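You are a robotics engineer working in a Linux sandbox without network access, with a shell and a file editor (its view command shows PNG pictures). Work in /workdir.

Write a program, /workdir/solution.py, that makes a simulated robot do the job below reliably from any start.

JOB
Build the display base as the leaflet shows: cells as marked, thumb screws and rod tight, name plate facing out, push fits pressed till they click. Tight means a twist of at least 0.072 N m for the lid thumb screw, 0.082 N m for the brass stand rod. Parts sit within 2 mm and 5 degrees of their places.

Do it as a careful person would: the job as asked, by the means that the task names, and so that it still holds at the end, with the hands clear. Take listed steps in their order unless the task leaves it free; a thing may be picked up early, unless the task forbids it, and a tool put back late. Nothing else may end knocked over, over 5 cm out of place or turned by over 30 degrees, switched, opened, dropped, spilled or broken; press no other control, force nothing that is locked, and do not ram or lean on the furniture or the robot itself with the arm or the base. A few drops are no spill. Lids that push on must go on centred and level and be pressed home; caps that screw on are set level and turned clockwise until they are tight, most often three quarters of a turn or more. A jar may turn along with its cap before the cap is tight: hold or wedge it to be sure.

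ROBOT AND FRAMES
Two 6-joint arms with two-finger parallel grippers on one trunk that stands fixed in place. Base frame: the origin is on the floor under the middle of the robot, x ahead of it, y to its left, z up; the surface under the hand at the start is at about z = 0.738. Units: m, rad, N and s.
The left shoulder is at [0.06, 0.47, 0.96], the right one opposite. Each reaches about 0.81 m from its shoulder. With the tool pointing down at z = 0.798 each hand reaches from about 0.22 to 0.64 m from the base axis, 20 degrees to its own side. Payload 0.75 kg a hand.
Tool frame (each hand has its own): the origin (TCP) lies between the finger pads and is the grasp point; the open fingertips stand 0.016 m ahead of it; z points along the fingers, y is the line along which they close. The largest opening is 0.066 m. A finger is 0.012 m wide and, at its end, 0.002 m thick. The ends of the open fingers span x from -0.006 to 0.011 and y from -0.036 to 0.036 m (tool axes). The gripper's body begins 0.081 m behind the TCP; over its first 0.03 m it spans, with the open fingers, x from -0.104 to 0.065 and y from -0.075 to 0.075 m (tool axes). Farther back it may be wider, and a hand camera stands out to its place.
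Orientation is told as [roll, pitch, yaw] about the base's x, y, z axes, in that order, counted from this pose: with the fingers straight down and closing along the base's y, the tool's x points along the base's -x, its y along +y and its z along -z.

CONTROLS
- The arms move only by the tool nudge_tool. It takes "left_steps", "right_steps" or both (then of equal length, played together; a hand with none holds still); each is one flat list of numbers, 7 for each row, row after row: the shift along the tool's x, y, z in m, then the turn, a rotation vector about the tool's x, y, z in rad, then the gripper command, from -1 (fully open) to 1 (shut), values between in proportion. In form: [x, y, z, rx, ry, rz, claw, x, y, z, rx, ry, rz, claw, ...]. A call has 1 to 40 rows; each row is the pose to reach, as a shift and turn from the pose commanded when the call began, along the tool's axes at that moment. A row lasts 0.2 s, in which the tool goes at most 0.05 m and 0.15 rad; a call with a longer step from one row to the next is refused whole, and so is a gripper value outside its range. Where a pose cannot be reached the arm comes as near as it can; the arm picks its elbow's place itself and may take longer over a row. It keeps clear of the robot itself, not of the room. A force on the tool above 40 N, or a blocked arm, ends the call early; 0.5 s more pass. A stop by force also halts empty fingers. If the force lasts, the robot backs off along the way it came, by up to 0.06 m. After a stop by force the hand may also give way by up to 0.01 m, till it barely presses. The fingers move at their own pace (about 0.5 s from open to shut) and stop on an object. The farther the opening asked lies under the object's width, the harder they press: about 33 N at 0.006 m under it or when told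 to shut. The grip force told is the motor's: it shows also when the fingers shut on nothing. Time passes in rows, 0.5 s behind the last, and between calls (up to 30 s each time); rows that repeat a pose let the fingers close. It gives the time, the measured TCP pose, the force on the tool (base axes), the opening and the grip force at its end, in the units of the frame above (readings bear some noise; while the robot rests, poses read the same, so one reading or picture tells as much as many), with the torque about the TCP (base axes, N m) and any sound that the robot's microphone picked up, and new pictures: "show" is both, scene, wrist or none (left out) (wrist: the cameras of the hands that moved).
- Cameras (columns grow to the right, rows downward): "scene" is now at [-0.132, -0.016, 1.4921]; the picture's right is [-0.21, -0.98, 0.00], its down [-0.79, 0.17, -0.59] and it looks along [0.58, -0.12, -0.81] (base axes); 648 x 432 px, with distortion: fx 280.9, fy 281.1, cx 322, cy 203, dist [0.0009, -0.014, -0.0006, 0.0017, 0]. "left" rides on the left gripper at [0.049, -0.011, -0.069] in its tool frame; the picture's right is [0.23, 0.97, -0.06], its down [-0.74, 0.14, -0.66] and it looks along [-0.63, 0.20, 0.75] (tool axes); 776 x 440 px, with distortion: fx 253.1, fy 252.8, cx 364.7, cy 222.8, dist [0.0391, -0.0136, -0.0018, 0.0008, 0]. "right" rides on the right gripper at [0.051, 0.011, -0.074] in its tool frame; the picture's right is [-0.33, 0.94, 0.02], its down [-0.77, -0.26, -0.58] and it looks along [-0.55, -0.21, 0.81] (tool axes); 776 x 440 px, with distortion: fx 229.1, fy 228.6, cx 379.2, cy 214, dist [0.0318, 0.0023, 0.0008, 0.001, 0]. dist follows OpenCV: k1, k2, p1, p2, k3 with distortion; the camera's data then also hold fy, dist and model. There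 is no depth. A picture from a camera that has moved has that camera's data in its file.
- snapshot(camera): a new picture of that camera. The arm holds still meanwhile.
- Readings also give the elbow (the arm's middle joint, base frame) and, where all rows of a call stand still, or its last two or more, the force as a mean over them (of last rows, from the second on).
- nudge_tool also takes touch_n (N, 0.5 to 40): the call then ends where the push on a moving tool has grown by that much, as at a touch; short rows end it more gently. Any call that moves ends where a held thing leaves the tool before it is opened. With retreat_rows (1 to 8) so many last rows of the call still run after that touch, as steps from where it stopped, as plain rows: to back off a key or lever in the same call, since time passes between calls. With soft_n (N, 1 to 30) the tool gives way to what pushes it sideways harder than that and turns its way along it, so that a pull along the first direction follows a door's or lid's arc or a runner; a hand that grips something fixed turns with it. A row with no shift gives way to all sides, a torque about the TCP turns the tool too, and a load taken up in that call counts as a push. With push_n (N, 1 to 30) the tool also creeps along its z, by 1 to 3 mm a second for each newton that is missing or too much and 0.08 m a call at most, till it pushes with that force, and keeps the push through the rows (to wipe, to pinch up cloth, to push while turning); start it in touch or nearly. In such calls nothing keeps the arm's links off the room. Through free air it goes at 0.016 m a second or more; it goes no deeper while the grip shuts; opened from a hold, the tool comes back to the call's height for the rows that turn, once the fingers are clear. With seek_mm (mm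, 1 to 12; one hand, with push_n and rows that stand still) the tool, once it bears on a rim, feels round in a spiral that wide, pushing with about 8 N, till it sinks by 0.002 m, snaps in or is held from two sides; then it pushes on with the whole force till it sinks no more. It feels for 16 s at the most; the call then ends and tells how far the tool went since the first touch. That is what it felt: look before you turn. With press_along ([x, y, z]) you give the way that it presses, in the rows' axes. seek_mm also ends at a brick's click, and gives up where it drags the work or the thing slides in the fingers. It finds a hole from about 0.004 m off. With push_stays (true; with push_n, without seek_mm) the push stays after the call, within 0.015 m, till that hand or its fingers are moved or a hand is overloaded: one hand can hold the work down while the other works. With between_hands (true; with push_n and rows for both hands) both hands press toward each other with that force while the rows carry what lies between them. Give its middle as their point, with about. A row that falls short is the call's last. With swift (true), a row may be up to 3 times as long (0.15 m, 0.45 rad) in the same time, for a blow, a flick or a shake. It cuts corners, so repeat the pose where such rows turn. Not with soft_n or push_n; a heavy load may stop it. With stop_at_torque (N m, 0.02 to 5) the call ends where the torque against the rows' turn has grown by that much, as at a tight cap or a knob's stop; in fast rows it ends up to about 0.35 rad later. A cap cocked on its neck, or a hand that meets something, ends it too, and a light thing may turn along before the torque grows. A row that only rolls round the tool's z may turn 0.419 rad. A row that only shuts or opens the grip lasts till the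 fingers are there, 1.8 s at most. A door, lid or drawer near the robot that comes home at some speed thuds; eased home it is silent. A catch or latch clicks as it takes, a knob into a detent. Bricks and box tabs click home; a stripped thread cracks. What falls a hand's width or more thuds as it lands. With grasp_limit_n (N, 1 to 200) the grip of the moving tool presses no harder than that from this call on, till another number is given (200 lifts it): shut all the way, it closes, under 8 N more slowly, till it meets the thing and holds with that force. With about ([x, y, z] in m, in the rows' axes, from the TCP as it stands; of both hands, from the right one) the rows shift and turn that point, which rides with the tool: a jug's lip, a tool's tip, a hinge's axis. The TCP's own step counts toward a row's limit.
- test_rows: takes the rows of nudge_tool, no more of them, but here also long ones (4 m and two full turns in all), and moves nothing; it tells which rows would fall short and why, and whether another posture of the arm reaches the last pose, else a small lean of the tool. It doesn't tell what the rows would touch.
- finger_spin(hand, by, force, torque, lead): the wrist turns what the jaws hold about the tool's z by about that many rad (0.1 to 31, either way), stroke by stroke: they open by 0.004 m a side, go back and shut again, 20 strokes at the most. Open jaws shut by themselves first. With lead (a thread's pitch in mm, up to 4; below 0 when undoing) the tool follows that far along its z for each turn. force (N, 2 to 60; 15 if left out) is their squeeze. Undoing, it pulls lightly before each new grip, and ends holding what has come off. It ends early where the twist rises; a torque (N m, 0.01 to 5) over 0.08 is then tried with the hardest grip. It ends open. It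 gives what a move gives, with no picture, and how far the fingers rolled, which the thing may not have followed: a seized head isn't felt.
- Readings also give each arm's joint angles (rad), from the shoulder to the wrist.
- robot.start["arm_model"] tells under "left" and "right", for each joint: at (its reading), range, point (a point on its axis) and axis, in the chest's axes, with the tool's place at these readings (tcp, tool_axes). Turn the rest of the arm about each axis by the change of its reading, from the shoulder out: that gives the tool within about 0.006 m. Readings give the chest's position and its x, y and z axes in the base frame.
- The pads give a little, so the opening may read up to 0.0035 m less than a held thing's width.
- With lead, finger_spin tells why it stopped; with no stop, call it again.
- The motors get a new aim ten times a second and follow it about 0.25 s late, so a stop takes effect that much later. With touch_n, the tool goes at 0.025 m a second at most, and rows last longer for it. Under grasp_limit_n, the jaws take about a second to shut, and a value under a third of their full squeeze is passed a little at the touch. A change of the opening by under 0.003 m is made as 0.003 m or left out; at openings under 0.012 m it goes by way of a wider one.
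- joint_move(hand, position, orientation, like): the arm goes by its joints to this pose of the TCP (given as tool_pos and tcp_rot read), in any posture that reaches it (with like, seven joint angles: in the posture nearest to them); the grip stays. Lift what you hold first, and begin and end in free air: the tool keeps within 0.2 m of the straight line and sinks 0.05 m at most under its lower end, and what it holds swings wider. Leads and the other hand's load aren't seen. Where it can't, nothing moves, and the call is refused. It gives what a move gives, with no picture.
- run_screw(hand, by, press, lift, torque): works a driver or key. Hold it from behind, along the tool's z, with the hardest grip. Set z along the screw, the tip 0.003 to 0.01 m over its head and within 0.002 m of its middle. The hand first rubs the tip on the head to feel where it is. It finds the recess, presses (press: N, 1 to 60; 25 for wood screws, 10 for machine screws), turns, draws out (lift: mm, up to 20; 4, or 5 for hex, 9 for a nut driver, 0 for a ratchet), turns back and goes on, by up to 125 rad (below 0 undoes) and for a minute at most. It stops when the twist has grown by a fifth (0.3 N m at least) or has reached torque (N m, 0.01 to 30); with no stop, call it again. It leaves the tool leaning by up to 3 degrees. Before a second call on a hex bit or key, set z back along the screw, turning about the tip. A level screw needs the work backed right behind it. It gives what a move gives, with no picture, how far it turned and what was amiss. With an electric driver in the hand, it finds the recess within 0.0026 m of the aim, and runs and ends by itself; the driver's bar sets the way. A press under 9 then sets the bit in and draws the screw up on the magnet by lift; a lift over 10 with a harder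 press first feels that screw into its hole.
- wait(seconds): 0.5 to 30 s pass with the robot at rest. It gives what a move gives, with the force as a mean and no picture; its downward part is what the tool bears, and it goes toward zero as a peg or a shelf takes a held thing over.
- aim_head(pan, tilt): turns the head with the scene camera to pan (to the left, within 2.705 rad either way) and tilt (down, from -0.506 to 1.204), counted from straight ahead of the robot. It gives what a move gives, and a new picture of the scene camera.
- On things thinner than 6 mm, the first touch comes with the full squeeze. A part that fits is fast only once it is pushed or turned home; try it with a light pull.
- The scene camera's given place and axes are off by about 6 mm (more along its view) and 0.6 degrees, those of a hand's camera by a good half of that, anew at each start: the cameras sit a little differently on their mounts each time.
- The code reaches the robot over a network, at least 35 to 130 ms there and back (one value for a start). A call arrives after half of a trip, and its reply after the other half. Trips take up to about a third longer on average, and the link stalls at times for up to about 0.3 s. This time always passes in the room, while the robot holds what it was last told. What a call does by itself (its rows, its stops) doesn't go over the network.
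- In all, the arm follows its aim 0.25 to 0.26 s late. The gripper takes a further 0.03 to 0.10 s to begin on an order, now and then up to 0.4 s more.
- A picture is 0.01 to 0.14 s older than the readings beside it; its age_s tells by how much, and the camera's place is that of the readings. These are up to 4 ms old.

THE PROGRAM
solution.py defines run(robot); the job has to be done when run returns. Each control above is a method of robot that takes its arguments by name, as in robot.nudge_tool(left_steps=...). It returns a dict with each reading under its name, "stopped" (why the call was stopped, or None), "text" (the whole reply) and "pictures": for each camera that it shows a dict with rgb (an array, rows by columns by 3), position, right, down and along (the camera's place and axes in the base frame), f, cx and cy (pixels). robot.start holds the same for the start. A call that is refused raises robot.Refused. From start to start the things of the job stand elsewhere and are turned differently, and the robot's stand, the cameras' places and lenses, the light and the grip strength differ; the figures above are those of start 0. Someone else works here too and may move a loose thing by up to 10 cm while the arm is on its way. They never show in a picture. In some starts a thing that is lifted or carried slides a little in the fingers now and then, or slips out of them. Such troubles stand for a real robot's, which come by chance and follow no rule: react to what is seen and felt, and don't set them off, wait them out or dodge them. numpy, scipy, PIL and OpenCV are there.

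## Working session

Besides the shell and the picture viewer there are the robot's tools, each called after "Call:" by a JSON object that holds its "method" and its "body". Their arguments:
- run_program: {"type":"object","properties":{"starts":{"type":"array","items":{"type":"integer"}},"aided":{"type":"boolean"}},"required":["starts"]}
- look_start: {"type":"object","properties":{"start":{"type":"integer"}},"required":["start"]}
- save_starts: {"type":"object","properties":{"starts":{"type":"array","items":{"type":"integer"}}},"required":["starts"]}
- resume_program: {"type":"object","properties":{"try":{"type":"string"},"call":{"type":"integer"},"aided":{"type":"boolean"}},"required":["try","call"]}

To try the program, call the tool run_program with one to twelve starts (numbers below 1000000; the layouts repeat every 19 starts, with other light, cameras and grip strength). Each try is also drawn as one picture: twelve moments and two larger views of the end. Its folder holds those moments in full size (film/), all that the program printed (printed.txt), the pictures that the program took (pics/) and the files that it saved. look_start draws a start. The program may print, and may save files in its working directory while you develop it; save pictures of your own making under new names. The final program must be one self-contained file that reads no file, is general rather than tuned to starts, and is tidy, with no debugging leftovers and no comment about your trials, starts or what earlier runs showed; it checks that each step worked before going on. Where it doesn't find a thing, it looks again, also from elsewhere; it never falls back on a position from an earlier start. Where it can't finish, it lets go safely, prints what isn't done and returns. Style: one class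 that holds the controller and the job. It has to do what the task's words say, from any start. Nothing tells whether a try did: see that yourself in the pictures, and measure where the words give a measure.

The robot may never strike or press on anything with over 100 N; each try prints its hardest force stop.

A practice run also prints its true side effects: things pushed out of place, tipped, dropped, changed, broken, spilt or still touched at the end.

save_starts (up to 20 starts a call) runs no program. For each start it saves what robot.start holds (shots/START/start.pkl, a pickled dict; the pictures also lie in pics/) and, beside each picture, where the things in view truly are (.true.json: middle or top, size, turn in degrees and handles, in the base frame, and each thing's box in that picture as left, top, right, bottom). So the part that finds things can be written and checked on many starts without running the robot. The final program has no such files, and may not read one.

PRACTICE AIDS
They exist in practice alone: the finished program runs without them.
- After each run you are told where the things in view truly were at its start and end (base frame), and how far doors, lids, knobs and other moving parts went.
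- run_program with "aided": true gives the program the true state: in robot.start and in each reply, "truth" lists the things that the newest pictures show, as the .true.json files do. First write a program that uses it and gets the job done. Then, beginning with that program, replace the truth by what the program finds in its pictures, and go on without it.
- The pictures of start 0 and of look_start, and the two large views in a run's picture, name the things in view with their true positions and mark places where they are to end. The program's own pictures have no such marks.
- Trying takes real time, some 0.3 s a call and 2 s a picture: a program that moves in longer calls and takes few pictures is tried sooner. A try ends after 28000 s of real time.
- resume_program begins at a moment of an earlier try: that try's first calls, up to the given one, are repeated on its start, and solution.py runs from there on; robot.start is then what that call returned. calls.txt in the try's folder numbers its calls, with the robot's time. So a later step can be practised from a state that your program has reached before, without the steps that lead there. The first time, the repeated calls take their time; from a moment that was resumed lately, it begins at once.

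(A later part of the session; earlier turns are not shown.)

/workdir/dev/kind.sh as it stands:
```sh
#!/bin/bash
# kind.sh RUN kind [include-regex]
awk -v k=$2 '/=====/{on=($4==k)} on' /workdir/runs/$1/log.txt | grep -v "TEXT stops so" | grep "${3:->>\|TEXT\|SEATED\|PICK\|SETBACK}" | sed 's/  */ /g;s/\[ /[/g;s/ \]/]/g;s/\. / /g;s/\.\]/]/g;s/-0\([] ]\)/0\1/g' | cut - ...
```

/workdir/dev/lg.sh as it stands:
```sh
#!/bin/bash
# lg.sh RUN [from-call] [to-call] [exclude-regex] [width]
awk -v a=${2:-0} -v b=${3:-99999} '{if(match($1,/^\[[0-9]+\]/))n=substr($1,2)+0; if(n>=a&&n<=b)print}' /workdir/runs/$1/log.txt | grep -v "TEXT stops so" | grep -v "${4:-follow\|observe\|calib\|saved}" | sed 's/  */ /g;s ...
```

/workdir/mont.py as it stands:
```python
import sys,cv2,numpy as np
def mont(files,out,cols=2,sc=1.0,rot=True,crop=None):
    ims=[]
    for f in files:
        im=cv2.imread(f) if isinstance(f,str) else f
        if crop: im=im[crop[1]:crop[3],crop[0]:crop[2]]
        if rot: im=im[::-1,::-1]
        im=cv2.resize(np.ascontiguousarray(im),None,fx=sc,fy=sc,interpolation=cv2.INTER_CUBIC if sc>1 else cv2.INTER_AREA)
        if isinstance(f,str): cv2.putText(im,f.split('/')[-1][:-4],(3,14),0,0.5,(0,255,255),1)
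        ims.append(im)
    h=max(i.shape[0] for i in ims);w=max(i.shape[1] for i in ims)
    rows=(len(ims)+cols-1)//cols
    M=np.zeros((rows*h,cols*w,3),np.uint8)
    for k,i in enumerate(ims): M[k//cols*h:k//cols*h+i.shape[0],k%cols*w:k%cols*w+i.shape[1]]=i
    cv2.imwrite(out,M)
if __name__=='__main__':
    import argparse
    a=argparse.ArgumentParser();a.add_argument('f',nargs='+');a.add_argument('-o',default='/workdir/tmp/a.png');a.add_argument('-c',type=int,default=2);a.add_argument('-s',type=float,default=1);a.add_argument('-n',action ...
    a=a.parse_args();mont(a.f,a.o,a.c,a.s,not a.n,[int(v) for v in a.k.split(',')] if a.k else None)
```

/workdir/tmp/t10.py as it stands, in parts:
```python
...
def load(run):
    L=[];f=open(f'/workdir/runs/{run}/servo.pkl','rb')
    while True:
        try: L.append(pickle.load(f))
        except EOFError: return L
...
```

```bash
cd /workdir && bash dev/lg.sh 035_start19 182 260 "follow\|saved\|mat\|grip" 150 | head -50; echo; bash dev/kind.sh 035_start33 lid ">>\|TEXT\|SEATED\|PICK\|SETBACK\|held" 150 | head -40; for r in runs/03[45]*; do echo $r $(bash dev/kind.sh $(basename $r) lid "lowered\|rub\|wiggle" 150 | awk '{printf "%s:%s ", $3, $(NF-10)}' | head -c 200); done
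```

```text
[182] held lid 0.90 863 [0.2 0.1 -0.6 -1.6 2.6 1.4] crop 20
[184] held lid 0.93 862 [0.1 0 0 0.7 0 0.5] crop 21
[187] >> above [2.5 -3 16.4 -0.5 -0.4 -0.2] w 24.2 F [-3.4 -2.9 0.2] 
[189] >> lowered [-0.4 0.8 5.5 0.5 0.4 0.6] w 23.9 F [-3.8 -4.3 4.1] 
[190] >> rub 4 [2.7 0.9 3.2 -0.2 -0.2 0.7] w 23.9 F [-8.5 -8.9 7.3] 
[191] >> rub 4 [1.9 0.9 3.2 0.3 0 0.8] w 23.9 F [-7.2 -6.4 7.2] 
[192] BEFORE TRUE [2 0.9 39] yaw -87.0 tilt 2 box [0.488, -0.09] -87.0
[193] >> press_home 6 [1.9 1 3.2 0.2 0 0.9] w 23.9 F [-5.7 -5.8 12.3] 
[194] >> press_home 9 [1.9 1.1 3.1 -0.1 -0.2 0.9] w 23.9 F [-9 -8.2 17] 
[195] >> press 1 [1.6 0.8 3.3 0 -0.1 1] w 23.9 F [5 5 1.1] 
[196] AFTER TRUE [1.1 0.9 39] yaw -87.0 tilt 2 box [0.488, -0.09] -87.0
[197] held lid 0.89 862 [0.3 -0.1 -0.5 0.6 1.4 1.2] crop 22
[199] held lid 0.92 857 [-0.1 0.1 0.3 0.5 0 0.1] crop 23
[202] >> above [-0.5 2.5 17.6 0.4 -0.1 0.3] w 23.9 F [3.9 2.6 -2.4] 
[205] >> lowered [-0.6 1.4 0.8 0.1 -0.1 0.5] w 23.9 F [0.2 0 10.8] 
[206] BEFORE TRUE [-1 0.1 37] yaw -87.0 tilt 0 box [0.489, -0.09] -87.0
[207] >> press_home 6 [-0.6 1.5 0.8 0.7 0.4 0.7] w 23.9 F [6.6 4.2 11] 
[208] >> press_home 9 [0.4 0.5 0.9 0.3 0.4 0.8] w 23.9 F [0.4 -0.1 13.5] 
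[209] >> press 1 [0.7 0.2 1.1 0.4 0.5 1.1] w 23.9 F [6.2 5.7 -1.8] 
[210] AFTER TRUE [0 0 37] yaw -87.0 tilt 0 box [0.488, -0.09] -87.0
[211] held lid 0.93 856 [0 0 -0.1 0.2 0.8 1.2] crop 24
[215] observe box 0.90 698 [-0.5 0.1 0] [0.7 -0.6 -0.1]
[215] fit lid 0.96 551 [0.8 0.1 -0.1 0 -0.2 0] crop 25
[215] SEATED True [0.8 0.1 0.6] tilt 0.2 TRUE [0 0 37] yaw -87.0 tilt 0 box [0.488, -0.09] -87.0
[215] ===== 1 screw t 1090 sim 504
[215] ROUTE screw True cpu 6
[215] PICK screw right cost 1.9 True [0 0 19.5] 3.5 tilt [37, -52] at [255.5 -67.5 7.6]
[217] fit screw 0.89 103 [-4.4 -12.5 -0.1 0.5 -0.2 0.2] crop 26
[217] MOVED screw [-4.4 -12.5 -0.1 0.5 -0.2 0.2]
[222] fit screw 0.81 147 [-0.2 -0.4 -0.2 0.1 0 -0.6] crop 27
[225] held screw 0.94 120 [-0.3 -0.1 0.9 0.3 -2.7 -0.4] crop 28
[227] observe box 0.88 507 [3 -0.9 0.1] [-0.6 -0.3 0.1]
[227] held screw 0.72 125 [-0.3 0 -0.4 0.3 1.1 -0.4] crop 29
[230] observe box 0.91 452 [0 -0.2 -0.1] [0 -0.1 0]
[230] held screw 0.79 119 [0.4 0.2 0.5 -0.2 -0.7 0.3] crop 30
[235] >> rub 2 [-1.2 -0.8 12.1 4 -7.1 -0.1] w 14.3 F [6.3 1.3 -3.1] 
[236] >> rub 2 [-0.7 -1.2 9 0.1 -0.4 0.1] w 14.3 F [-7.6 -1.4 1.3] 
[236] >> above [-0.7 -1.2 9 0.1 -0.4 0.1] w 14.3 F [-7.6 -1.4 1.3] 
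[238] >> lowered [-1.1 -0.4 3.8 0 0.1 0.2] w 14.3 F [-5.6 -2.7 6] 
[239] observe box 0.82 384 [-0.1 0.2 -0.2] [-0.1 0 -0.1]
[239] held screw 0.83 78 [0 -0.1 -0.4 -0.1 1.9 0.1] crop 31
[239] TRIAL screw 8 0 0 OK hov[-3.3 0.8 0.5] tch[-1.9 -0.5 0] drg[1.5 0.1 -0.1] str[1.2 0.7 -3.2] low[1.2 -0.2 -8.4] see[0.4 -0.3 -8.2] piv 1.9 pitch 
[241] observe box 0.91 403 [0.4 -1 -0.4] [0.2 0.1 0]
[241] held screw 0.74 101 [0.4 0 0.2 -0.4 1.2 0.4] crop 32
[245] >> rub 2 [-0.3 -1.4 10.9 4 -7.2 0.1] w 14.3 F [10.5 3.1 -2.7] 
[246] >> rub 2 [0.8 -1.6 7.2 -0.2 -0.3 0.1] w 14.3 F [-0.4 0.1 0.5] 
[246] >> above [0.8 -1.6 7.2 -0.2 -0.3 0.1] w 14.3 F [-0.4 0.1 0.5] 
[248] >> lowered [0.3 0.5 3.8 0.2 0.1 0] w 14.3 F [-9.9 -5.5 7.6] 
[249] observe box 0.84 404 [-0.1 0.2 -0.2] [-0.2 -0.1 0.1]
[249] held screw 0.81 81 [-0.6 0.3 -0.3 -0.3 -0.5 0.4] crop 33

[44] PICK lid right cost 0.04 True [0 0 10.9] 5.0 tilt [0, 0] at [203.8 42.9 0.1]
[54] held lid 0.87 766 [-0.2 0.2 0 0.4 0.2 -2.6] crop 2
[56] held lid 0.89 770 [0 0.1 0.1 0.2 0 0] crop 3
[59] held lid 0.89 770 [0 0 0 -0.1 0 -0.1] crop 4
[62] >> above [-0.6 1.4 22.2 0.3 0 0] w 22.9 F [6 5.1 -1.3] 
[65] >> lowered [-1.5 1.2 5 0.4 0.4 -0.4] w 22.8 F [3.7 3.1 11.7] 
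[66] >> rub 4 [-0.7 -1 4.6 -0.2 -0.1 -0.2] w 22.8 F [-7.5 -6.8 6.8] 
[67] >> rub 4 [-1.6 -1.2 3.7 -0.3 0 0.3] w 22.8 F [-8.5 -6.7 6.1] 
[69] >> press_home 6 [-1.6 -0.9 3.6 0 0.2 0.2] w 22.8 F [-5.6 -4.4 15] 
[70] >> press_home 9 [-1.6 -0.8 3.4 0.2 0.2 0.2] w 22.8 F [-4 -2.7 17.7] 
[71] >> press 1 [-1.7 -1 3.5 0.2 0.2 0.2] w 22.8 F [-2.7 -2.6 3.5] 
[73] held lid 0.91 856 [0.4 -0.1 -1.4 0.3 0.5 -2.2] crop 5
[75] held lid 0.91 856 [0.1 0 -0.2 -0.1 0.1 0] crop 6
[78] >> above [0.6 -0.7 17.9 0.3 -0.1 0] w 22.8 F [5.4 5.4 -2.2] 
[81] >> lowered [0.4 0.2 4.8 0.3 0.2 -0.3] w 22.8 F [-8.1 -8.1 5.7] 
[82] >> rub 4 [2.4 0.7 3 0 -0.4 -0.1] w 22.9 F [-2.9 -2.9 2.8] 
[83] >> rub 4 [2.6 1 2.8 -0.1 -0.5 0.1] w 22.9 F [-7.9 -8 6.5] 
[85] >> press_home 6 [2.5 1.3 2.6 0.1 -0.4 -0.1] w 22.9 F [1.4 1.3 14.4] 
[86] >> press_home 9 [2.5 1.4 2.7 0.2 -0.3 -0.1] w 22.9 F [-1.8 -2.1 17.7] 
[87] >> press 1 [2.4 1.1 2.8 0.2 -0.3 -0.1] w 22.9 F [1.8 1.4 2.7] 
[89] held lid 0.87 856 [0.2 0 0.1 0.9 1.5 0.1] crop 7
[91] held lid 0.91 858 [0 0 0 -0.1 -0.3 0] crop 8
[94] >> above [-1.3 1.4 21.2 0.2 0.1 0.4] w 22.9 F [-3.2 -3.7 -0.8] 
[98] >> lowered [-1.1 1.2 0.2 0.1 0 -0.3] w 22.9 F [0.9 0.6 14.2] 
[100] >> press_home 6 [-1.2 1.2 0.2 0.3 0.3 -0.3] w 22.9 F [2.4 3.9 14.7] 
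[101] >> press_home 9 [-1.1 1.2 0.2 0.2 0.2 -0.3] w 22.9 F [-4.6 -3.5 15.3] 
[102] >> press 1 [-1.2 1 0.3 0.3 0 -0.2] w 22.9 F [-1 -1.4 1.4] 
[104] held lid 0.87 840 [0.3 -0.1 -0.4 0 0.7 0.1] crop 9
[108] SEATED False [-1 0.7 3] tilt 1.0 TRUE [0 0 36] yaw -90.0 tilt 0 box [0.469, -0.099] -90.0
[108] SETBACK the lid does not sit in its place place<build
[109] >> press 0 [-1.8 2 67.6] w 49.9 F [3.5 4 0.2]
[115] SEATED True [-0.8 0.7 2.2] tilt 0.9 TRUE [0 0 36] yaw -90.0 tilt 0 box [0.469, -0.099] -90.0
runs/034_start19 lowered:0 wiggle:0.1 wiggle:0.6 lowered:-1.2 lowered:0.4 wiggle:-2.8 wiggle:0.3 lowered:-0.2 wiggle:-1.2
runs/034_start20 lowered:0 wiggle:-3.6 wiggle:-1.3
runs/034_start22 lowered:0.1
runs/034_start27 lowered:0.4 wiggle:-0.6 wiggle:-2.1
runs/034_start29 lowered:-0.1
runs/034_start30 lowered:1.6 wiggle:-1.9 wiggle:-1 lowered:-0.7 wiggle:-0.4 wiggle:-1.5
runs/034_start33
runs/034_start34 lowered:-0.4 wiggle:-4.3 wiggle:-3.4 lowered:0 wiggle:-1.5 wiggle:-5.8 lowered:1 wiggle:-1.7
runs/035_start19 lowered:-0.1 rub:0.9 rub:1 lowered:0 rub:0.4 rub:0.4 lowered:2.2 rub:0.1 rub:0.7 lowered:-1.9 rub:0.9 rub:0.9 lowered:3.9 rub:-0.8 rub:-0.5 lowered:-0.1 rub:-0.7 rub:0 lowered:0.8 rub:0.9 rub:0.9 lowe
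runs/035_start20 lowered:0 rub:-0.5 lowered:-0.1 rub:-2 rub:-2.1 lowered:0.4 rub:-0.8 rub:-0.5 lowered:-1.9 rub:0.4 rub:0 lowered:2.7 rub:-0.2
runs/035_start22 lowered:0.5
runs/035_start28 lowered:1.6 rub:-0.8
runs/035_start30 lowered:0.2
runs/035_start32 lowered:0.5
runs/035_start33 lowered:1.2 rub:-1 rub:-1.2 lowered:0.2 rub:0.7 rub:1 lowered:1.2
runs/035_start34 lowered:3.1 rub:-1.5
```

```bash
cd /workdir && export OMP_NUM_THREADS=1 OPENBLAS_NUM_THREADS=1; cat dev/fv.py dev/sv.py; python dev/fv.py 035_start19:72 035_start19:85 035_start19:118 035_start19:134
```

```text
import sys;sys.path.insert(0,'/workdir/dev')
from off import *
ims=[]
for a in sys.argv[1:]:
    r,n=a.split(':');n=max(k for k in (int(os.path.basename(f)[:4]) for f in glob.glob(f'/workdir/runs/{r}/v/*.pkl')) if k<=int(n));v=seen(r,n);im=(255*(v.rgb[...,::-1]/255)**.8).astype(np.uint8).copy()
    for p in visible_edges(v,[(t.model,t.pose) for t in v.things],(),6).pixel: cv2.circle(im,tuple(int(x*8) for x in p),5,(0,255,0),-1,cv2.LINE_AA,3)
    ims.append(im)
show(ims,2)
"""sv.py RUN half-mm calls... : crops round the fingertips, bare and with the believed edges"""
import sys;sys.path.insert(0,'/workdir/dev')
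from off import *
half=float(sys.argv[2])*MM;A=[];B=[]
for n in sys.argv[3:]:
    run=sys.argv[1]
    if ':' in n: r,n=n.split(':');run=run+'_start'+r
    n=max(k for k in (int(os.path.basename(f)[:4]) for f in glob.glob(f'/workdir/runs/{run}/v/*.pkl')) if k<=int(n))
    v=seen(run,n);c=apply(v.tool,TIP);size=min(330,1500//min(len(sys.argv)-3,6))
    for t in v.things:
        if t.held and t.kind=='rod': c=t.pose[:3,3]
    A.append(crop(v,c,half,size=size,gamma=.75,label=run[9:]+':'+str(n)));B.append(crop(v,c,half,[(t.model,t.pose) for t in v.things],size=size,gamma=.75))
show(A if os.environ.get('BARE') else A+B,min(len(A),6))
```

View /workdir/tmp/a.png

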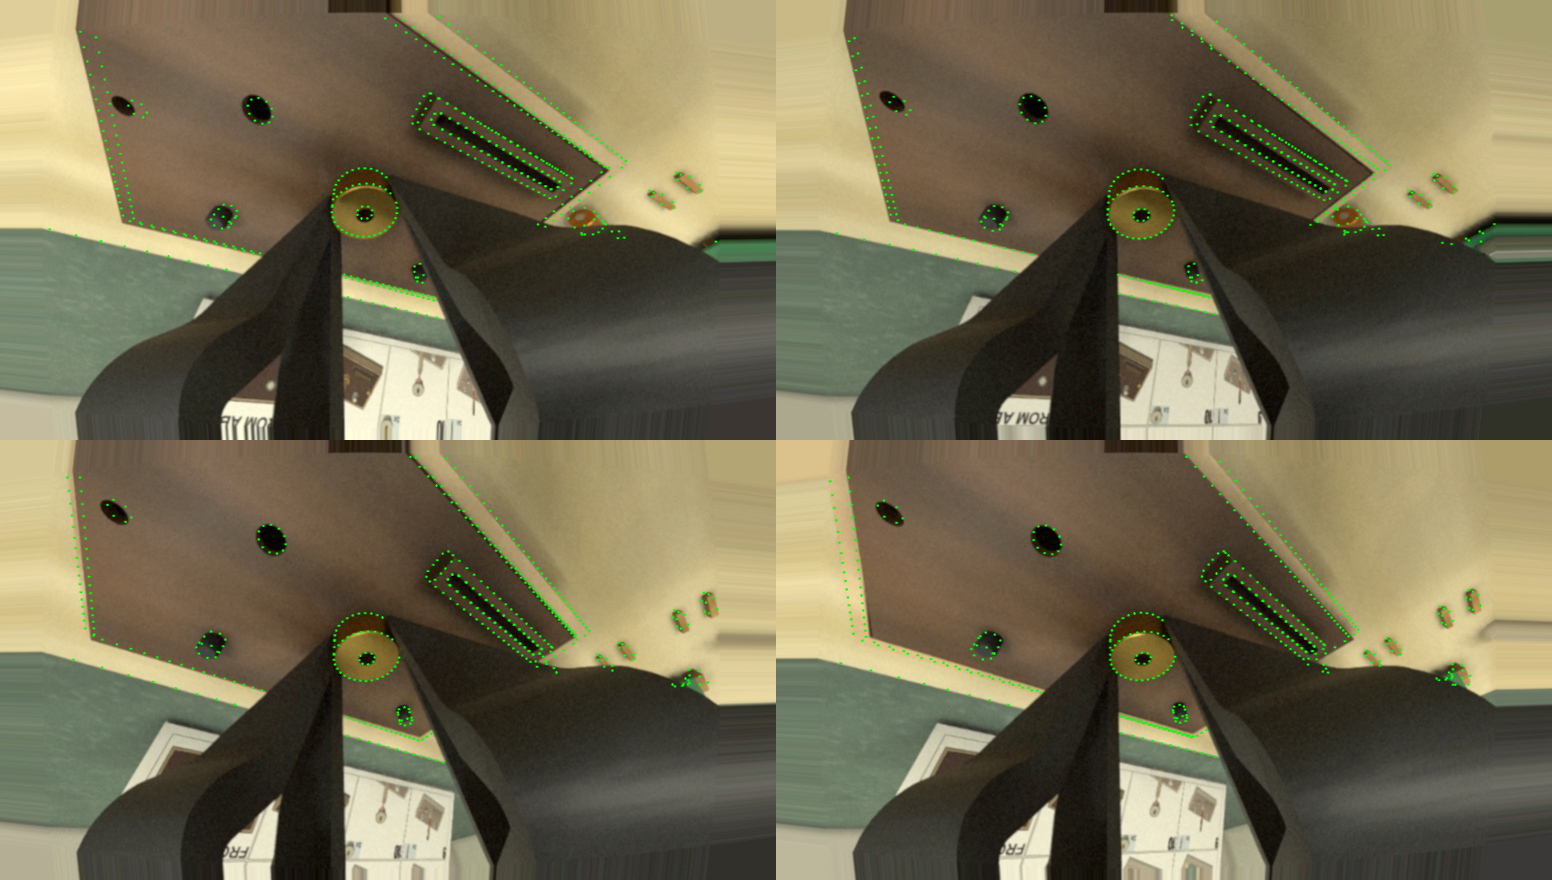

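```bash
cd /workdir && grep -h TRIAL runs/035_start*/log.txt | awk '{k=$3" lean"$4" w"$5" amp"$6; n[k]++; if($7=="OK")o[k]++; if($0~/sp2/)s[k]++} END{for(k in n)print k, o[k]+0"/"n[k], "spirals", s[k]+0}' | sort; for s in 20 32; do grep -h "TRIAL rod" runs/035_start$s/log.txt | sed 's/  */ /g;s/\[ /[/g;s/ \]/]/g;s/\. / /g;s/\.\]/]/g' | cut -c1-215 | head -7; done
```

```text
rod lean0 w0 amp0 7/10 spirals 7
rod lean8 w0 amp0 8/10 spirals 3
rod lean8 w0 amp1.5 13/17 spirals 6
rod lean8 w1 amp1.5 2/4 spirals 3
rod lean8 w2 amp0 6/10 spirals 6
rod lean8 w2 amp1.5 1/1 spirals 0
rod lean8 w3 amp1.5 7/10 spirals 3
screw lean0 w0 amp0 12/15 spirals 11
screw lean8 w0 amp0 12/15 spirals 7
screw lean8 w0 amp1.5 13/17 spirals 7
screw lean8 w1 amp1.5 12/12 spirals 0
screw lean8 w2 amp0 11/14 spirals 7
screw lean8 w2 amp1.5 0/1 spirals 1
screw lean8 w3 amp1.5 11/16 spirals 7
[549] TRIAL rod 8 0 1.5 OK hov[-2.4 0 2] tch[-3.4 0.4 0.4] drg[2.5 -0.3 -2.8] str[3.7 -0.6 -8.5] low[-0.3 -0.6 -17.8] see[-0.1 0 -17.7] piv -1.1 pitch -37 TRUE [0 0 94] yaw 154.0 tilt 0
[560] TRIAL rod 8 2 0 OK hov[-2.2 -2.4 0.6] tch[-1.9 0.9 0.7] drg[-0.3 -2.7 -2.2] str[-0.3 -3.2 -8.3] low[-0.1 -1.6 -17.4] see[-0.3 -0.2 -17.8] piv -1.4 pitch -35 TRUE [0 0 94] yaw 153.0 tilt 0
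[570] TRIAL rod 8 3 1.5 OK hov[-2.5 -1 0.5] tch[-2.3 -0.9 0.6] drg[-0.5 4.1 -6.8] str[-0.7 4.5 -17.4] low[-0.2 1.1 -17.6] see[0.4 0.2 -17.6] piv -1.2 pitch -32 TRUE [0 0 94] yaw 154.0 tilt 0
[582] TRIAL rod 8 0 1.5 OK hov[-1.2 0 1] tch[-5.4 -0.6 2] drg[3.2 0.2 -2.8] str[3.7 0.7 -8.4] low[-0 -0.2 -17.6] see[0.7 0.1 -17.2] piv 0.5 pitch -31 TRUE [0 0 94] yaw 153.0 tilt 0
[593] TRIAL rod 0 0 0 OK hov[-0.5 0.1 3.4] tch[1.4 -1 -3.9] low[0.4 0.2 -17.6] see[0.3 0.3 -17.7] piv 0.0 pitch -32 TRUE [-0 0 94] yaw 153.0 tilt 0
[604] TRIAL rod 8 0 0 OK hov[-3.7 0.3 4.4] tch[-1.4 -0.2 -1.3] drg[2.8 -0.3 -3.4] str[4 -0 -9.7] low[2.5 0.4 -19] see[1.2 -0.2 -17.1] piv -0.4 pitch -28 TRUE [0 0 94] yaw 151.0 tilt 0
[616] TRIAL rod 8 0 1.5 OK hov[-1.5 -0.7 2.9] tch[-3.8 -1 0.7] drg[3.7 -0.1 -3.6] str[2.8 -0.2 -9] low[-1.4 -1.3 -17.6] see[0.9 0.1 -16.7] piv 0.5 pitch -27 TRUE [0 0 94] yaw 152.0 tilt 0
[413] TRIAL rod 8 0 1.5 NO hov[-6.3 -0.6 2.6] tch[-6.9 -0 2.8] drg[-0.8 1.5 0.6] str[-3.5 0.7 0.6] sp2[-2.1 -0.9 3.2] sp3[-1.8 0.4 0.8] see[-1.2 0.2 1.2] piv 0.7 pitch -17 TRUE [4.3 1.3 110] yaw -127.0 tilt 2
[424] TRIAL rod 8 2 0 NO hov[-3.7 7.9 11.9] tch[-2.3 4.7 3.7] drg[1.8 4.7 5.4] str[-0.3 2.3 6] sp2[-2.2 3.9 8.5] sp3[-1 2.7 8.2] see[-0.7 2.9 7.8] piv 0.0 pitch -18 TRUE [3.4 2.5 117] yaw -127.0 tilt 1
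[435] TRIAL rod 8 3 1.5 NO hov[-1.5 -4.8 4.2] tch[-2 -4.8 1.4] drg[2.5 -3.7 1.7] str[0.6 -2.9 1.1] sp2[0.9 -3.2 1.2] sp3[2.6 -3.8 1.1] see[2.4 -0.2 0.8] piv 3.6 pitch -17 TRUE [3.7 4.5 110] yaw -129.0 tilt 5
[446] TRIAL rod 8 0 1.5 NO hov[-6.3 -6.4 3.4] tch[-7.1 -0.9 2.9] drg[-0.5 -0.7 1.7] str[-2.2 -0.8 2.2] sp2[-2.8 -2.3 2.2] sp3[-2.6 -2.4 3.1] see[-1.7 -2.4 2.6] piv 0.9 pitch -21 TRUE [2.6 3.6 112] yaw -128.0 tilt 2
[455] TRIAL rod 0 0 0 NO hov[-4.3 -0.4 5] tch[-5.7 0.3 3.6] sp2[-3 -1.6 5.1] sp3[-4.1 -2 9] see[-4.3 -2.2 8.7] piv 0.0 pitch -22 TRUE [3.7 4.5 118] yaw -128.0 tilt 1
[466] TRIAL rod 8 0 0 NO hov[-6.3 0 3.8] tch[-6.6 0.9 3.3] drg[0.5 0.8 1.2] str[-1.7 -0.3 2.1] sp2[-1.8 -0.6 1.1] sp3[-2.9 -3.6 3.1] see[-1 -4 2.9] piv 1.7 pitch -22 TRUE [1.8 4.8 112] yaw -128.0 tilt 2
[477] TRIAL rod 8 0 1.5 NO hov[-5.5 0.1 3.3] tch[-5.8 -2.8 2.7] drg[1.8 0.7 1.1] str[-1.9 0.9 2.1] sp2[-0.9 -0.2 1.3] sp3[-0.4 -1.9 2.5] see[1.6 -2 2.3] piv 1.8 pitch -24 TRUE [1.3 1.8 111] yaw -128.0 tilt 3
```

```bash
cd /workdir && bash dev/lg.sh 035_start32 376 425 "saved\|observe mat\|held\|fit" 230 | cut -c1-200| head -60; python - <<'E'
import pickle,numpy as np
np.set_printoptions(precision=3,suppress=True,linewidth=160)
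f=open('runs/035_start32/sends.pkl','rb')
while 1:
    try:d=pickle.load(f)
    except EOFError:break
    if 376<=d['n']<=420 and d['n']%3==0: print(d['n'],d['hand'],d['astray'],d['q'],((d['aim']-d['q'])*1e3).round(),d['by'])
E
```

```text
[376] AFTER TRUE [-35.4 -37.9 44] yaw -82.0 tilt 0 box [0.447, -0.025] -81.0
[377] observe box 0.74 477 [-0.5 0.1 -0.2] [-0.5 0.2 0.1]
[378] grip 7.9 -> 9.4 6.4
[379] follow r 6 to [-34.9 -46.7 82.1] miss [-0.5 0.3 -8.1 0.2 0.2 -0.3] F [0.6 0.6 -0.1]
[380] >> press 0 [-32.6 -46.4 65.6] w 7.4 F [-2.6 -4.4 -0.6]
[381] grip 13.4 -> 13.4 0.0
[382] follow r 7 to [-35.1 -45.8 119] miss [0.3 0.4 -1.9 0 -0.2 0] F [0.1 -0.2 -3]
[384] follow r 18 to [-34.1 -73 144.8] miss [1.2 0.9 0.3 0.1 -0.1 0.3] F [3.4 7.1 -1.5]
[385] observe box 0.61 534 [-0.1 -0.4 0.2] [0.1 -0.1 -0.2]
[386] follow r 37 to [-1.3 -50.6 143.1] miss [0.4 0.2 -0.6 -0.1 -0.1 0] F [3.9 4.1 -1.8]
[387] observe box 0.67 878 [-0.1 0.2 0] [0.2 0.2 -0.1]
[387] SEATED True [0.1 -0.2 1.1] tilt 0.9 TRUE [-35.5 -38.9 44] yaw -81.0 tilt 0 box [0.447, -0.025] -81.0
[387] ===== 4 rod t 1773 sim 948
[387] PICK rod left cost 0.34 True [0 0 62.8] 9.0 tilt [-15, -15] at [-339.7 54 1.6]
[388] follow r 26 to [584 -247.9 282.6] miss [-0.4 0.1 -0.4 0.1 -0.2 -0.1] F [3.4 -3.4 1.7]
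[389] follow l 18 to [-335.9 61.1 117.4] miss [3.1 5.3 0.1 -0.1 0 -0.2] F [0.6 -0.1 2.7]
[391] follow l 6 to [-338.5 62.2 91.7] miss [1.4 6.2 1.3 0.2 -0.3 0.3] F [0.2 -0.3 2.8]
[392] follow l 3 to [-338.4 62.1 92.2] miss [1.5 6.1 1.7 0.1 -0.2 0.1] F [5.9 -2.3 -1.1]
[393] follow l 3 to [-338.1 62.5 92.1] miss [1.7 6.5 1.7 0.3 -0.3 0.1] F [6.9 -2.4 -1.7]
[394] follow l 5 to [-338.5 60.5 72.5] miss [1.4 4.5 0 0 -0.1 0] F [1.5 0.8 2.8]
[395] follow l 3 to [-338.1 60.4 72.8] miss [1.8 4.4 0.3 0.1 0.1 0.1] F [5.9 -2.8 -1.9]
[397] grip 0.0 -> 10.1 32.9
[398] follow l 7 to [-334.7 64.5 117.5] miss [3.2 4.1 -0.2 -0.3 0.1 -0.3] F [0.6 -0.3 -5]
[400] follow l 16 to [6 7.2 145.5] miss [1.7 6.5 0.6 -0.2 0.1 0] F [-7.9 10.6 -1.5]
[401] observe box 0.94 363 [-0.2 -0.1 0] [-0.6 -0.1 -0.1]
[402] follow l 6 to [7 3.2 119.6] miss [2.5 3.4 -1.4 -0.3 0.4 0.1] F [5.9 -8.1 -2.3]
[403] follow l 3 to [7 3.7 120.7] miss [2.6 3.9 -0.3 0 0 0.1] F [10 -13.1 -1.1]
[404] observe box 0.85 401 [0 0.3 -0.1] [-0.6 -0.4 -0.2]
[405] follow l 7 to [1 -1.3 116] miss [2.6 2.7 -1.7 -0.3 0.2 -0.1] F [7.6 -9.2 -2.7]
[406] follow l 3 to [0.7 -1.3 116.7] miss [2.3 2.7 -1 -0.3 0.4 -0.1] F [6.4 -8.3 -3.2]
[407] follow l 2 to [1 -1.3 117.8] miss [2.6 2.7 0.1 0 -0.1 0] F [8.5 -10.3 -3.6]
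[408] follow l 4 to [1.7 -1.6 118] miss [3.3 2.4 4.3 0.1 -0.2 0] F [7.6 -8.6 -1.6]
[409] >> rub 2 [1.5 -0.7 24.3 4.3 -6.2 -0.2] w 10.4 F [7.1 -9.8 -1.9] 
[410] >> rub 2 [3.2 1.5 24.4 -0.1 -0.1 -0.1] w 10.4 F [-7.2 9.3 -1.5] 
[411] >> rub 2 [1.2 1.9 27 -0.1 0.2 -0.2] w 10.4 F [-0.5 0.6 -2.9] 
[412] >> rub 2 [1.7 0.8 24.6 -0.2 0.3 -0.2] w 10.4 F [5.4 -6.4 -2.6] 
[413] observe box 0.92 407 [-0.1 0 0] [-0.7 -0.3 -0.2]
[413] TRIAL rod 8 0 1.5 NO hov[-6.3 -0.6 2.6] tch[-6.9 0 2.8] drg[-0.8 1.5 0.6] str[-3.5 0.7 0.6] sp2[-2.1 -0.9 3.2] sp3[-1.8 0.4 0.8] see[-1.2 0.2 1.2] piv 0.7 pitch -17 TRUE [4.3 1.3 110] yaw -127.0
[414] follow l 3 to [11.7 5.3 146.3] miss [5.3 4 23.5 1.1 -1.7 0] F [-3.6 3.8 -1.8]
[415] observe box 0.96 340 [0.1 0 0] [-0.4 0 -0.1]
[416] follow l 7 to [10.6 -2.6 118.3] miss [2 3.4 1.8 -0.1 -0.2 0] F [9.6 -13.2 -1.5]
[417] follow l 3 to [12.3 -1.7 125.1] miss [3.7 4.3 8.5 0.1 -0.5 0.1] F [4.1 -5.8 -1.6]
[418] follow l 4 to [13.2 -0.9 126.1] miss [4.6 5.1 9.6 0.4 -0.9 0] F [6.4 -9.9 0.2]
[419] follow l 8 to [11.9 -3.8 117.8] miss [3.3 2.2 5.2 0.4 -0.5 0.2] F [9.3 -12.9 -1.2]
[420] >> rub 2 [4.9 1.3 29.1 6.7 4.5 -0.2] w 10.4 F [-6.4 11.2 -1.5] 
[421] >> rub 2 [1.7 1.6 29.8 0.2 0.2 -0.2] w 10.4 F [2.6 -4.3 -3] 
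[422] >> rub 2 [1.9 4.1 32.3 0.3 0.2 0] w 10.4 F [7.4 -8.8 -2.2] 
[423] >> rub 2 [1.6 2.4 31.9 0.1 0.3 -0.1] w 10.4 F [9.2 -12.5 -1.6] 
[424] observe box 0.91 399 [0 0.2 -0.1] [-0.6 -0.3 -0.2]
[424] TRIAL rod 8 2 0 NO hov[-3.7 7.9 11.9] tch[-2.3 4.7 3.7] drg[1.8 4.7 5.4] str[-0.3 2.3 6] sp2[-2.2 3.9 8.5] sp3[-1 2.7 8.2] see[-0.7 2.9 7.8] piv 0.0 pitch -18 TRUE [3.4 2.5 117] yaw -127.0 tilt 
[425] follow l 3 to [10.8 5.9 152.9] miss [4.7 3.3 23.4 1 -1.5 0] F [-6.4 8.1 -2.4]
378 right False [ 0.932  0.996  0.784  0.033  1.32  -0.885] [  0. -23. -16.  -0.   7.   2.] ['grip', 'release']
381 right True [ 0.932  0.965  0.757  0.031  1.369 -0.876] [ -0. -24. -12.   0.   6.   3.] ['grip', 'free_hands']
384 right False [ 1.06   0.775  0.918 -0.249  1.36  -2.095] [  5. -35.  -8.  -2.   1.   3.] ['follow', 'travel']
393 left False [-0.347  0.371  1.829  0.013  0.656 -0.172] [ -8. -45.  31.  12. -19. -13.] ['follow', 'slide']
402 left False [-0.904  0.967  0.646 -0.018  1.213 -0.091] [ -9. -81.  70.   5. -45.  -6.] ['follow', 'slide']
405 left False [-0.908  0.789  1.028 -0.009  0.865 -0.094] [-12. -61.  34.   9. -25. -13.] ['follow', 'slide']
408 left False [-0.909  0.782  1.038 -0.005  0.852 -0.1  ] [-13. -59.  35.  11. -30. -15.] ['follow', 'slide']
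411 left False [-0.907  0.947  0.689 -0.011  1.184 -0.092] [ -9. -65.  51.   5. -39. -11.] ['bear', 'rub']
414 left False [-0.909  0.947  0.602 -0.011  1.239 -0.093] [-10. -49.  52.   7. -32. -11.] ['follow', 'lift']
417 left False [-0.962  0.946  0.68   0.143  1.182 -0.163] [-12. -70.  67.  14. -44. -19.] ['follow', 'slide']
420 left False [-0.973  0.948  0.694  0.151  1.171 -0.172] [-12. -35.  36.  13. -20. -22.] ['bear', 'rub']
```

```bash
cd /workdir && for s in 19 20 22 28 30 32 33 34; do echo "== $s stops at: $(grep 'TEXT stopped' runs/035_start$s/log.txt | awk '{printf "%s ",$1}')"; grep -h "TRIAL.* NO " runs/035_start$s/log.txt | grep -v "$([ $s = 32 ] && echo rod || echo XXX)" | sed 's/  */ /g;s/\[ /[/g;s/ \]/]/g;s/\. / /g;s/\.\]/]/g;s/TRIAL //;s/yaw.*tilt/t/' | cut -c1-205 | head -5; done
```

```text
== 19 stops at: 
[301] screw 8 0 0 NO hov[-2.6 -0.5 0.7] tch[-2.4 -0.1 0.7] drg[1 1.4 0.8] str[-1.7 -0.8 0.8] sp2[-0.5 0 0.6] sp3[-2.2 -0.1 0.4] see[-5.3 1.1 0.2] piv 9.4 pitch -41 TRUE [84 1.5 45] t 14
== 20 stops at: 
[223] screw 8 0 0 NO hov[-1.5 -0.4 3.9] tch[-1.4 0.1 0.1] drg[0.3 -0.4 -0.2] str[-0.7 -0.1 -0.2] sp2[-0.7 -0.4 -0.2] sp3[-0.9 0.7 -1.1] see[-6.9 1 0] piv 19.7 pitch -20 TRUE [-78 -3.5 45] t 22
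[266] screw 8 0 1.5 NO hov[-2.1 0.2 4.6] tch[-2.1 -0.3 -0.5] drg[-0.2 -0.5 -0.5] str[-0.3 -0 -0.5] sp2[-1 -0.2 -0.4] sp3[-1.5 -0.5 -1.2] see[-6.7 -1.4 -0.3] piv 15.5 pitch -30 TRUE [-85 -2.7 45] t 16
[289] screw 8 2 1.5 NO hov[-4.9 2.6 -4.9] tch[3.3 0.7 5.4] drg[6.9 0.4 9.1] str[4.7 0.8 12.9] sp2[5.9 0.9 18.4] sp3[5.8 0.6 22.4] see[8.3 -3.5 21.7] piv -0.2 pitch -44 TRUE [-80 7 67] t 3
[370] screw 8 2 0 NO hov[-3.2 -0.5 1.9] tch[-1.5 1.2 -1] drg[-0.4 -1.7 -1.7] str[1.1 0.2 -1.9] sp2[1.1 -0.8 -1.8] sp3[1.4 -1.4 -1.9] low[-0.1 0.7 -2.2] see[1.3 -4.4 -0.3] piv 10.8 pitch -29 TRUE [-83.2 -1.
[382] screw 8 3 1.5 NO hov[-1.8 0.6 3.3] tch[-1.8 -0.6 0.1] drg[0.3 -1.2 -0.2] str[1.6 -0.5 -0.5] sp2[1.1 -1.6 -0.8] sp3[0.3 -2.3 -2.3] low[-0.5 0.4 -2.4] see[-0.7 -6.2 -1.2] piv 21.0 pitch -40 TRUE [-86.1
== 22 stops at: [190] [405] 
[147] screw 8 2 0 NO hov[-4.6 4.8 -5.1] tch[-4.1 1.9 -3.3] drg[-3.7 0.4 -3.7] str[0.2 -2.5 -0.3] sp2[0.4 -2.7 2.5] sp3[-0.3 -2.2 6.5] see[0.8 -2.3 9] piv 0.2 pitch -42 TRUE [-77.4 2.8 52] t 6
== 28 stops at: [163] 
[236] screw 8 3 1.5 NO hov[-0.3 -5.4 13] tch[-0.3 -7.2 12] drg[-0.4 1.6 11.3] str[-0.5 1.7 10.4] sp2[-4 9.3 -2.2] sp3[-7.1 3 -2.8] low[-6.9 -0.1 -2.5] see[-7 11.9 1.6] piv 16.8 pitch -30 TRUE [-64.8 -1.2 4
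== 30 stops at: [150] [236] [288] [345] [513] [516] 
== 32 stops at: [181] [379] 
[152] screw 0 0 0 NO hov[-0.2 0.2 4.6] tch[-3.1 1.8 1.5] sp2[1.7 0.8 -3.8] low[-1.7 0.8 -3.8] see[0.3 0.6 -3.9] piv 5.8 pitch -25 TRUE [-80.6 1.2 39] t 8
== 33 stops at: [631] [633] 
[199] screw 8 2 0 NO hov[-2.4 0.2 2.1] tch[-3.5 -1.4 0.6] drg[0.9 0.9 0.5] str[0.3 0.8 0.3] sp2[-0.1 1.1 0.2] sp3[1.2 -0.7 -0.6] see[-1.2 1.9 -0.2] piv 11.4 pitch -42 TRUE [78.5 1.9 43] t 15
[208] screw 8 3 1.5 NO hov[-2.8 0.3 2.2] tch[-2.7 -0.1 -0.6] drg[-0.4 0.2 -0.5] str[0.5 -0.2 -0.8] sp2[-0.6 -0.6 -0.9] sp3[-0.5 -0.1 -1.3] see[-0.9 2.1 0.3] piv 7.3 pitch -53 TRUE [80.9 -0.7 43] t 18
[219] screw 8 0 1.5 NO hov[-2.4 -0.3 2.4] tch[-2.4 0.3 0.1] drg[-0.6 -0.9 0.1] str[0.3 -1.3 -0.1] sp2[0.3 -0.2 -0.8] sp3[0.2 -0.7 -1.4] see[-5.3 -0.5 -0.1] piv 17.0 pitch -66 TRUE [81.9 -0.6 43] t 21
[228] screw 0 0 0 NO hov[1.6 2.2 3.9] tch[1.2 5.6 2.4] sp2[0.6 2.4 0.5] sp3[-1.4 0.4 0.1] see[1.3 0.5 0.8] piv 8.3 pitch -82 TRUE [79.8 0.1 43] t 13
[239] screw 8 0 0 NO hov[-2.2 -0.6 0.8] tch[-2.8 -1.2 1.3] drg[-1.9 -1.4 0.6] str[-7.4 -5.9 11.6] sp2[-0.2 -0.9 10.8] sp3[-0.3 0.2 10.8] see[-1.3 0.1 10.9] piv 3.0 pitch -89 TRUE [79.9 -0.9 53] t 7
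== 34 stops at: [252] [254] [305] [328] [350] [407] 
[213] screw 8 0 1.5 NO hov[-3.2 1.5 -0.5] tch[-2.9 1.2 -0.5] drg[-0.5 2 -0.6] str[0.2 2.4 -0.6] sp2[-1 3.1 -1.1] sp3[-1.2 4 -2.4] low[2.9 4.1 -4.9] see[-3.9 5.3 0.2] piv 34.0 pitch -10 TRUE [-77.8 4.3 41] 
[567] rod 8 2 0 NO hov[-2.2 -0.7 3.7] tch[-2.1 0 0.9] drg[0.7 0.2 5.9] str[-1.7 -1.3 3.4] sp2[-2.1 -1.5 0.8] sp3[-1.8 -0.8 1.7] see[-1.7 -4.7 3.5] piv 4.5 pitch -10 TRUE [0.8 1.8 107] t 5
```

```bash
cd /workdir && export OMP_NUM_THREADS=1 OPENBLAS_NUM_THREADS=1; grep -h "SEATED.*" runs/0[23]*/log.txt | grep "TRUE \[ *-\?[0-2]\.[0-9]* *-\?[0-2]\.[0-9]* *[34][0-9]" | sed 's/  */ /g;s/\[ /[/g;s/ \]/]/g;s/\. / /g;s/\.\]/]/g;s/yaw.*tilt/t/;s/box.*//' | awk '{$1="";$2="";print}' | paste - - | head -30; cat dev/off.py; python dev/fv.py 035_start33:108 035_start33:73 035_start33:89 035_start33:104; bash dev/lg.sh 035_start33 104 109 saved
```

```text
  True [-0 0.6 1.3] tilt 0.4 TRUE [1 -0.1 36] t 0	  True [0.8 -0.2 1.5] tilt 0.6 TRUE [0 0 36] t 0
  True [0 -0.2 0.4] tilt 0.3 TRUE [0 0 36] t 0	  True [-0 0.3 0.4] tilt 0.5 TRUE [-1 -0.1 37] t 0
  True [0.2 -0.1 1.2] tilt 0.0 TRUE [1 -0.1 36] t 0	  True [0.1 -1 1.9] tilt 0.6 TRUE [0 0 35] t 0
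  True [1 -0.9 1.5] tilt 0.3 TRUE [1 -1 38] t 0	  True [0.5 0.1 0.1] tilt 0.1 TRUE [0 0 35] t 0
  True [1.2 -2.2 -0.1] tilt 1.1 TRUE [1 -0 37] t 0	  True [0.6 -0.9 -0.5] tilt 1.1 TRUE [-0.1 -1 37] t 0
  True [0.3 -0.2 0.6] tilt 0.3 TRUE [0 -0 36] t 0	  True [1 -0.9 -0.5] tilt 1.2 TRUE [0 0 35] t 0
  True [0.9 -0 0.1] tilt 0.1 TRUE [0 0 36] t 0	  True [1.3 -0.7 -1] tilt 0.8 TRUE [0 0 36] t 0
  True [1.2 -0.2 0.4] tilt 0.3 TRUE [-1 -0.1 35] t 0	  True [0.8 0.1 0.6] tilt 0.2 TRUE [-0 0 37] t 0
  True [0.7 0.1 0.8] tilt 0.1 TRUE [0.9 -1.1 37] t 0	  True [-0 -0.2 0.4] tilt 0.2 TRUE [0 -0 36] t 0
  True [0.7 0.3 0.7] tilt 0.5 TRUE [0 0 35] t 0	  True [-0.1 0.2 1.1] tilt 0.3 TRUE [0 0 36] t 0
  True [1.3 0.7 -0.7] tilt 0.6 TRUE [0 0 36] t 0	  False [-1 0.7 3] tilt 1.0 TRUE [0 0 36] t 0
  True [-0.8 0.7 2.2] tilt 0.9 TRUE [0 0 36] t 0	  True [0.1 -0.4 -0] tilt 0.2 TRUE [0 0 35] t 0
"""offline helpers"""
import sys;sys.path.insert(0,'/workdir/dev');sys.path.insert(0,'/workdir')
from mock import *
from mont import mont
m=module()
globals().update({k:v for k,v in vars(m).items() if k[0]!='_'})
U=np.array([1e3,1e3,1e3,57.3,57.3,57.3])
def crop(v,c,half,things=(),others=(),size=300,gamma=1,label='',upright=True):
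    """crop round the world point c, half in m"""
    u=project(v,c);h=half*v.f[0]/apply(inv(v.pose),c)[2];k=size/(2*h)
    d=unit(project(v,c+1e-3*UP)-u) if upright else np.array([0,1.])
    R=np.array([[-d[1],d[0]],[-d[0],-d[1]]])
    A=np.c_[k*R,size/2-k*R@u]
    im=cv2.warpAffine(v.rgb[...,::-1].astype(np.float32),A,(size,size),flags=cv2.INTER_CUBIC)
    im=(255*(im.clip(0,255)/255)**gamma).astype(np.uint8)
    if things:
        for p in visible_edges(v,things,others,max(1.2,6/k)).pixel@A[:,:2].T+A[:,2]: cv2.circle(im,tuple(int(round(x*8)) for x in p),5,(0,255,0),-1,cv2.LINE_AA,3)
    cv2.putText(im,label,(3,13),0,.45,(0,255,255),1)
    return im
def show(ims,cols=4): mont(ims,'/workdir/tmp/a.png',cols,rot=False)
def centre(p): return apply(p.pose,(p.model.low+p.model.high)/2)
def near(V,c,n): return sorted([v for v in V if at_pixels(v.valid,project(v,c)) and cast(v.cover,v.pose[:3,3],unit(c-v.pose[:3,3])[None])[3][0]<0],key=lambda v:norm(v.pose[:3,3]-c))[:n]
def gt(st):
    b,V,P,s=layout(m,st)
    for p,(k,T) in zip(P,pickle.load(open('/workdir/tmp/gt.pkl','rb'))[0][st]): p.pose=T;p.relays=0
    return b,V,P
def state(run,n):
    b=Builder.__new__(Builder);d=pickle.load(open(f'/workdir/runs/{run}/state_{n}.pkl','rb'));d.pop('_truth');vars(b).update(d)
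    bp,mp=b.box.pose,b.mat.pose;b.set_scale(b.scale);b.box.pose,b.mat.pose=bp,mp
    for p in b.parts: p.model=solid(PART_SHAPES[p.kind],b.scale);p.relays=getattr(p,"relays",0)
    return b
def seen(run,n):
    """a saved picture with the things as they were believed"""
    d=pickle.load(open(f'/workdir/runs/{run}/v/{n:04d}.pkl','rb'));v=Record(**d['view']);v.rgb=cv2.imread(f'/workdir/runs/{run}/v/{n:04d}.jpg')[...,::-1].astype(np.float32);v.log=np.log(v.rgb+12)
    v.valid=np.unpackbits(v.valid)[:v.rgb[...,0].size].reshape(v.rgb.shape[:2]).astype(bool);v.cover=fingers_at(v.tool,v.width);v.n=n
    v.things=[Record(kind=k,pose=T,held=h,placed=pl,model=solid({'mat':mat_shapes,'box':box_shapes}.get(k,lambda:PART_SHAPES[k])(),d['scale'])) for k,T,h,pl in d['things']];return v
def searched(run,n):
    b=state(run,f's{n}');V=pickle.load(open(f'/workdir/runs/{run}/views_{n}.pkl','rb'))
    for v in V: v.rgb=v.rgb.astype(np.float32);v.log=np.log(v.rgb+12);v.arm=b.arms[v.arm]
    return b,V
[104] observe mat 0.97 88 [0 0 0] [0 0 0]
[104] held lid 0.87 840 [0.3 -0.1 -0.4 0 0.7 0.1] crop 9
[105] grip 29.5 -> 29.9 0.2
[106] follow r 6 to [-2.8 2.6 82.4] miss [-0.2 0.3 -1.5 -0.2 -0.2 0.3] F [0.4 0.1 -4.6]
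[107] grip 50.0 -> 49.9 0.0
[108] observe mat 0.96 79 [0 0 0] [0 0 0]
[108] observe box 0.73 754 [0.5 -0.2 0.4] [1 -0.1 -0.5]
[108] fit lid 0.89 563 [-1.1 0.8 2.3 -0.3 -0.9 -0.7] crop 10
[108] SEATED False [-1 0.7 3] tilt 1.0 TRUE [0 0 36] yaw -90.0 tilt 0 box [0.469, -0.099] -90.0
[108] SETBACK the lid does not sit in its place place<build
[109] >> press 0 [-1.8 2 67.6] w 49.9 F [3.5 4 0.2]
```

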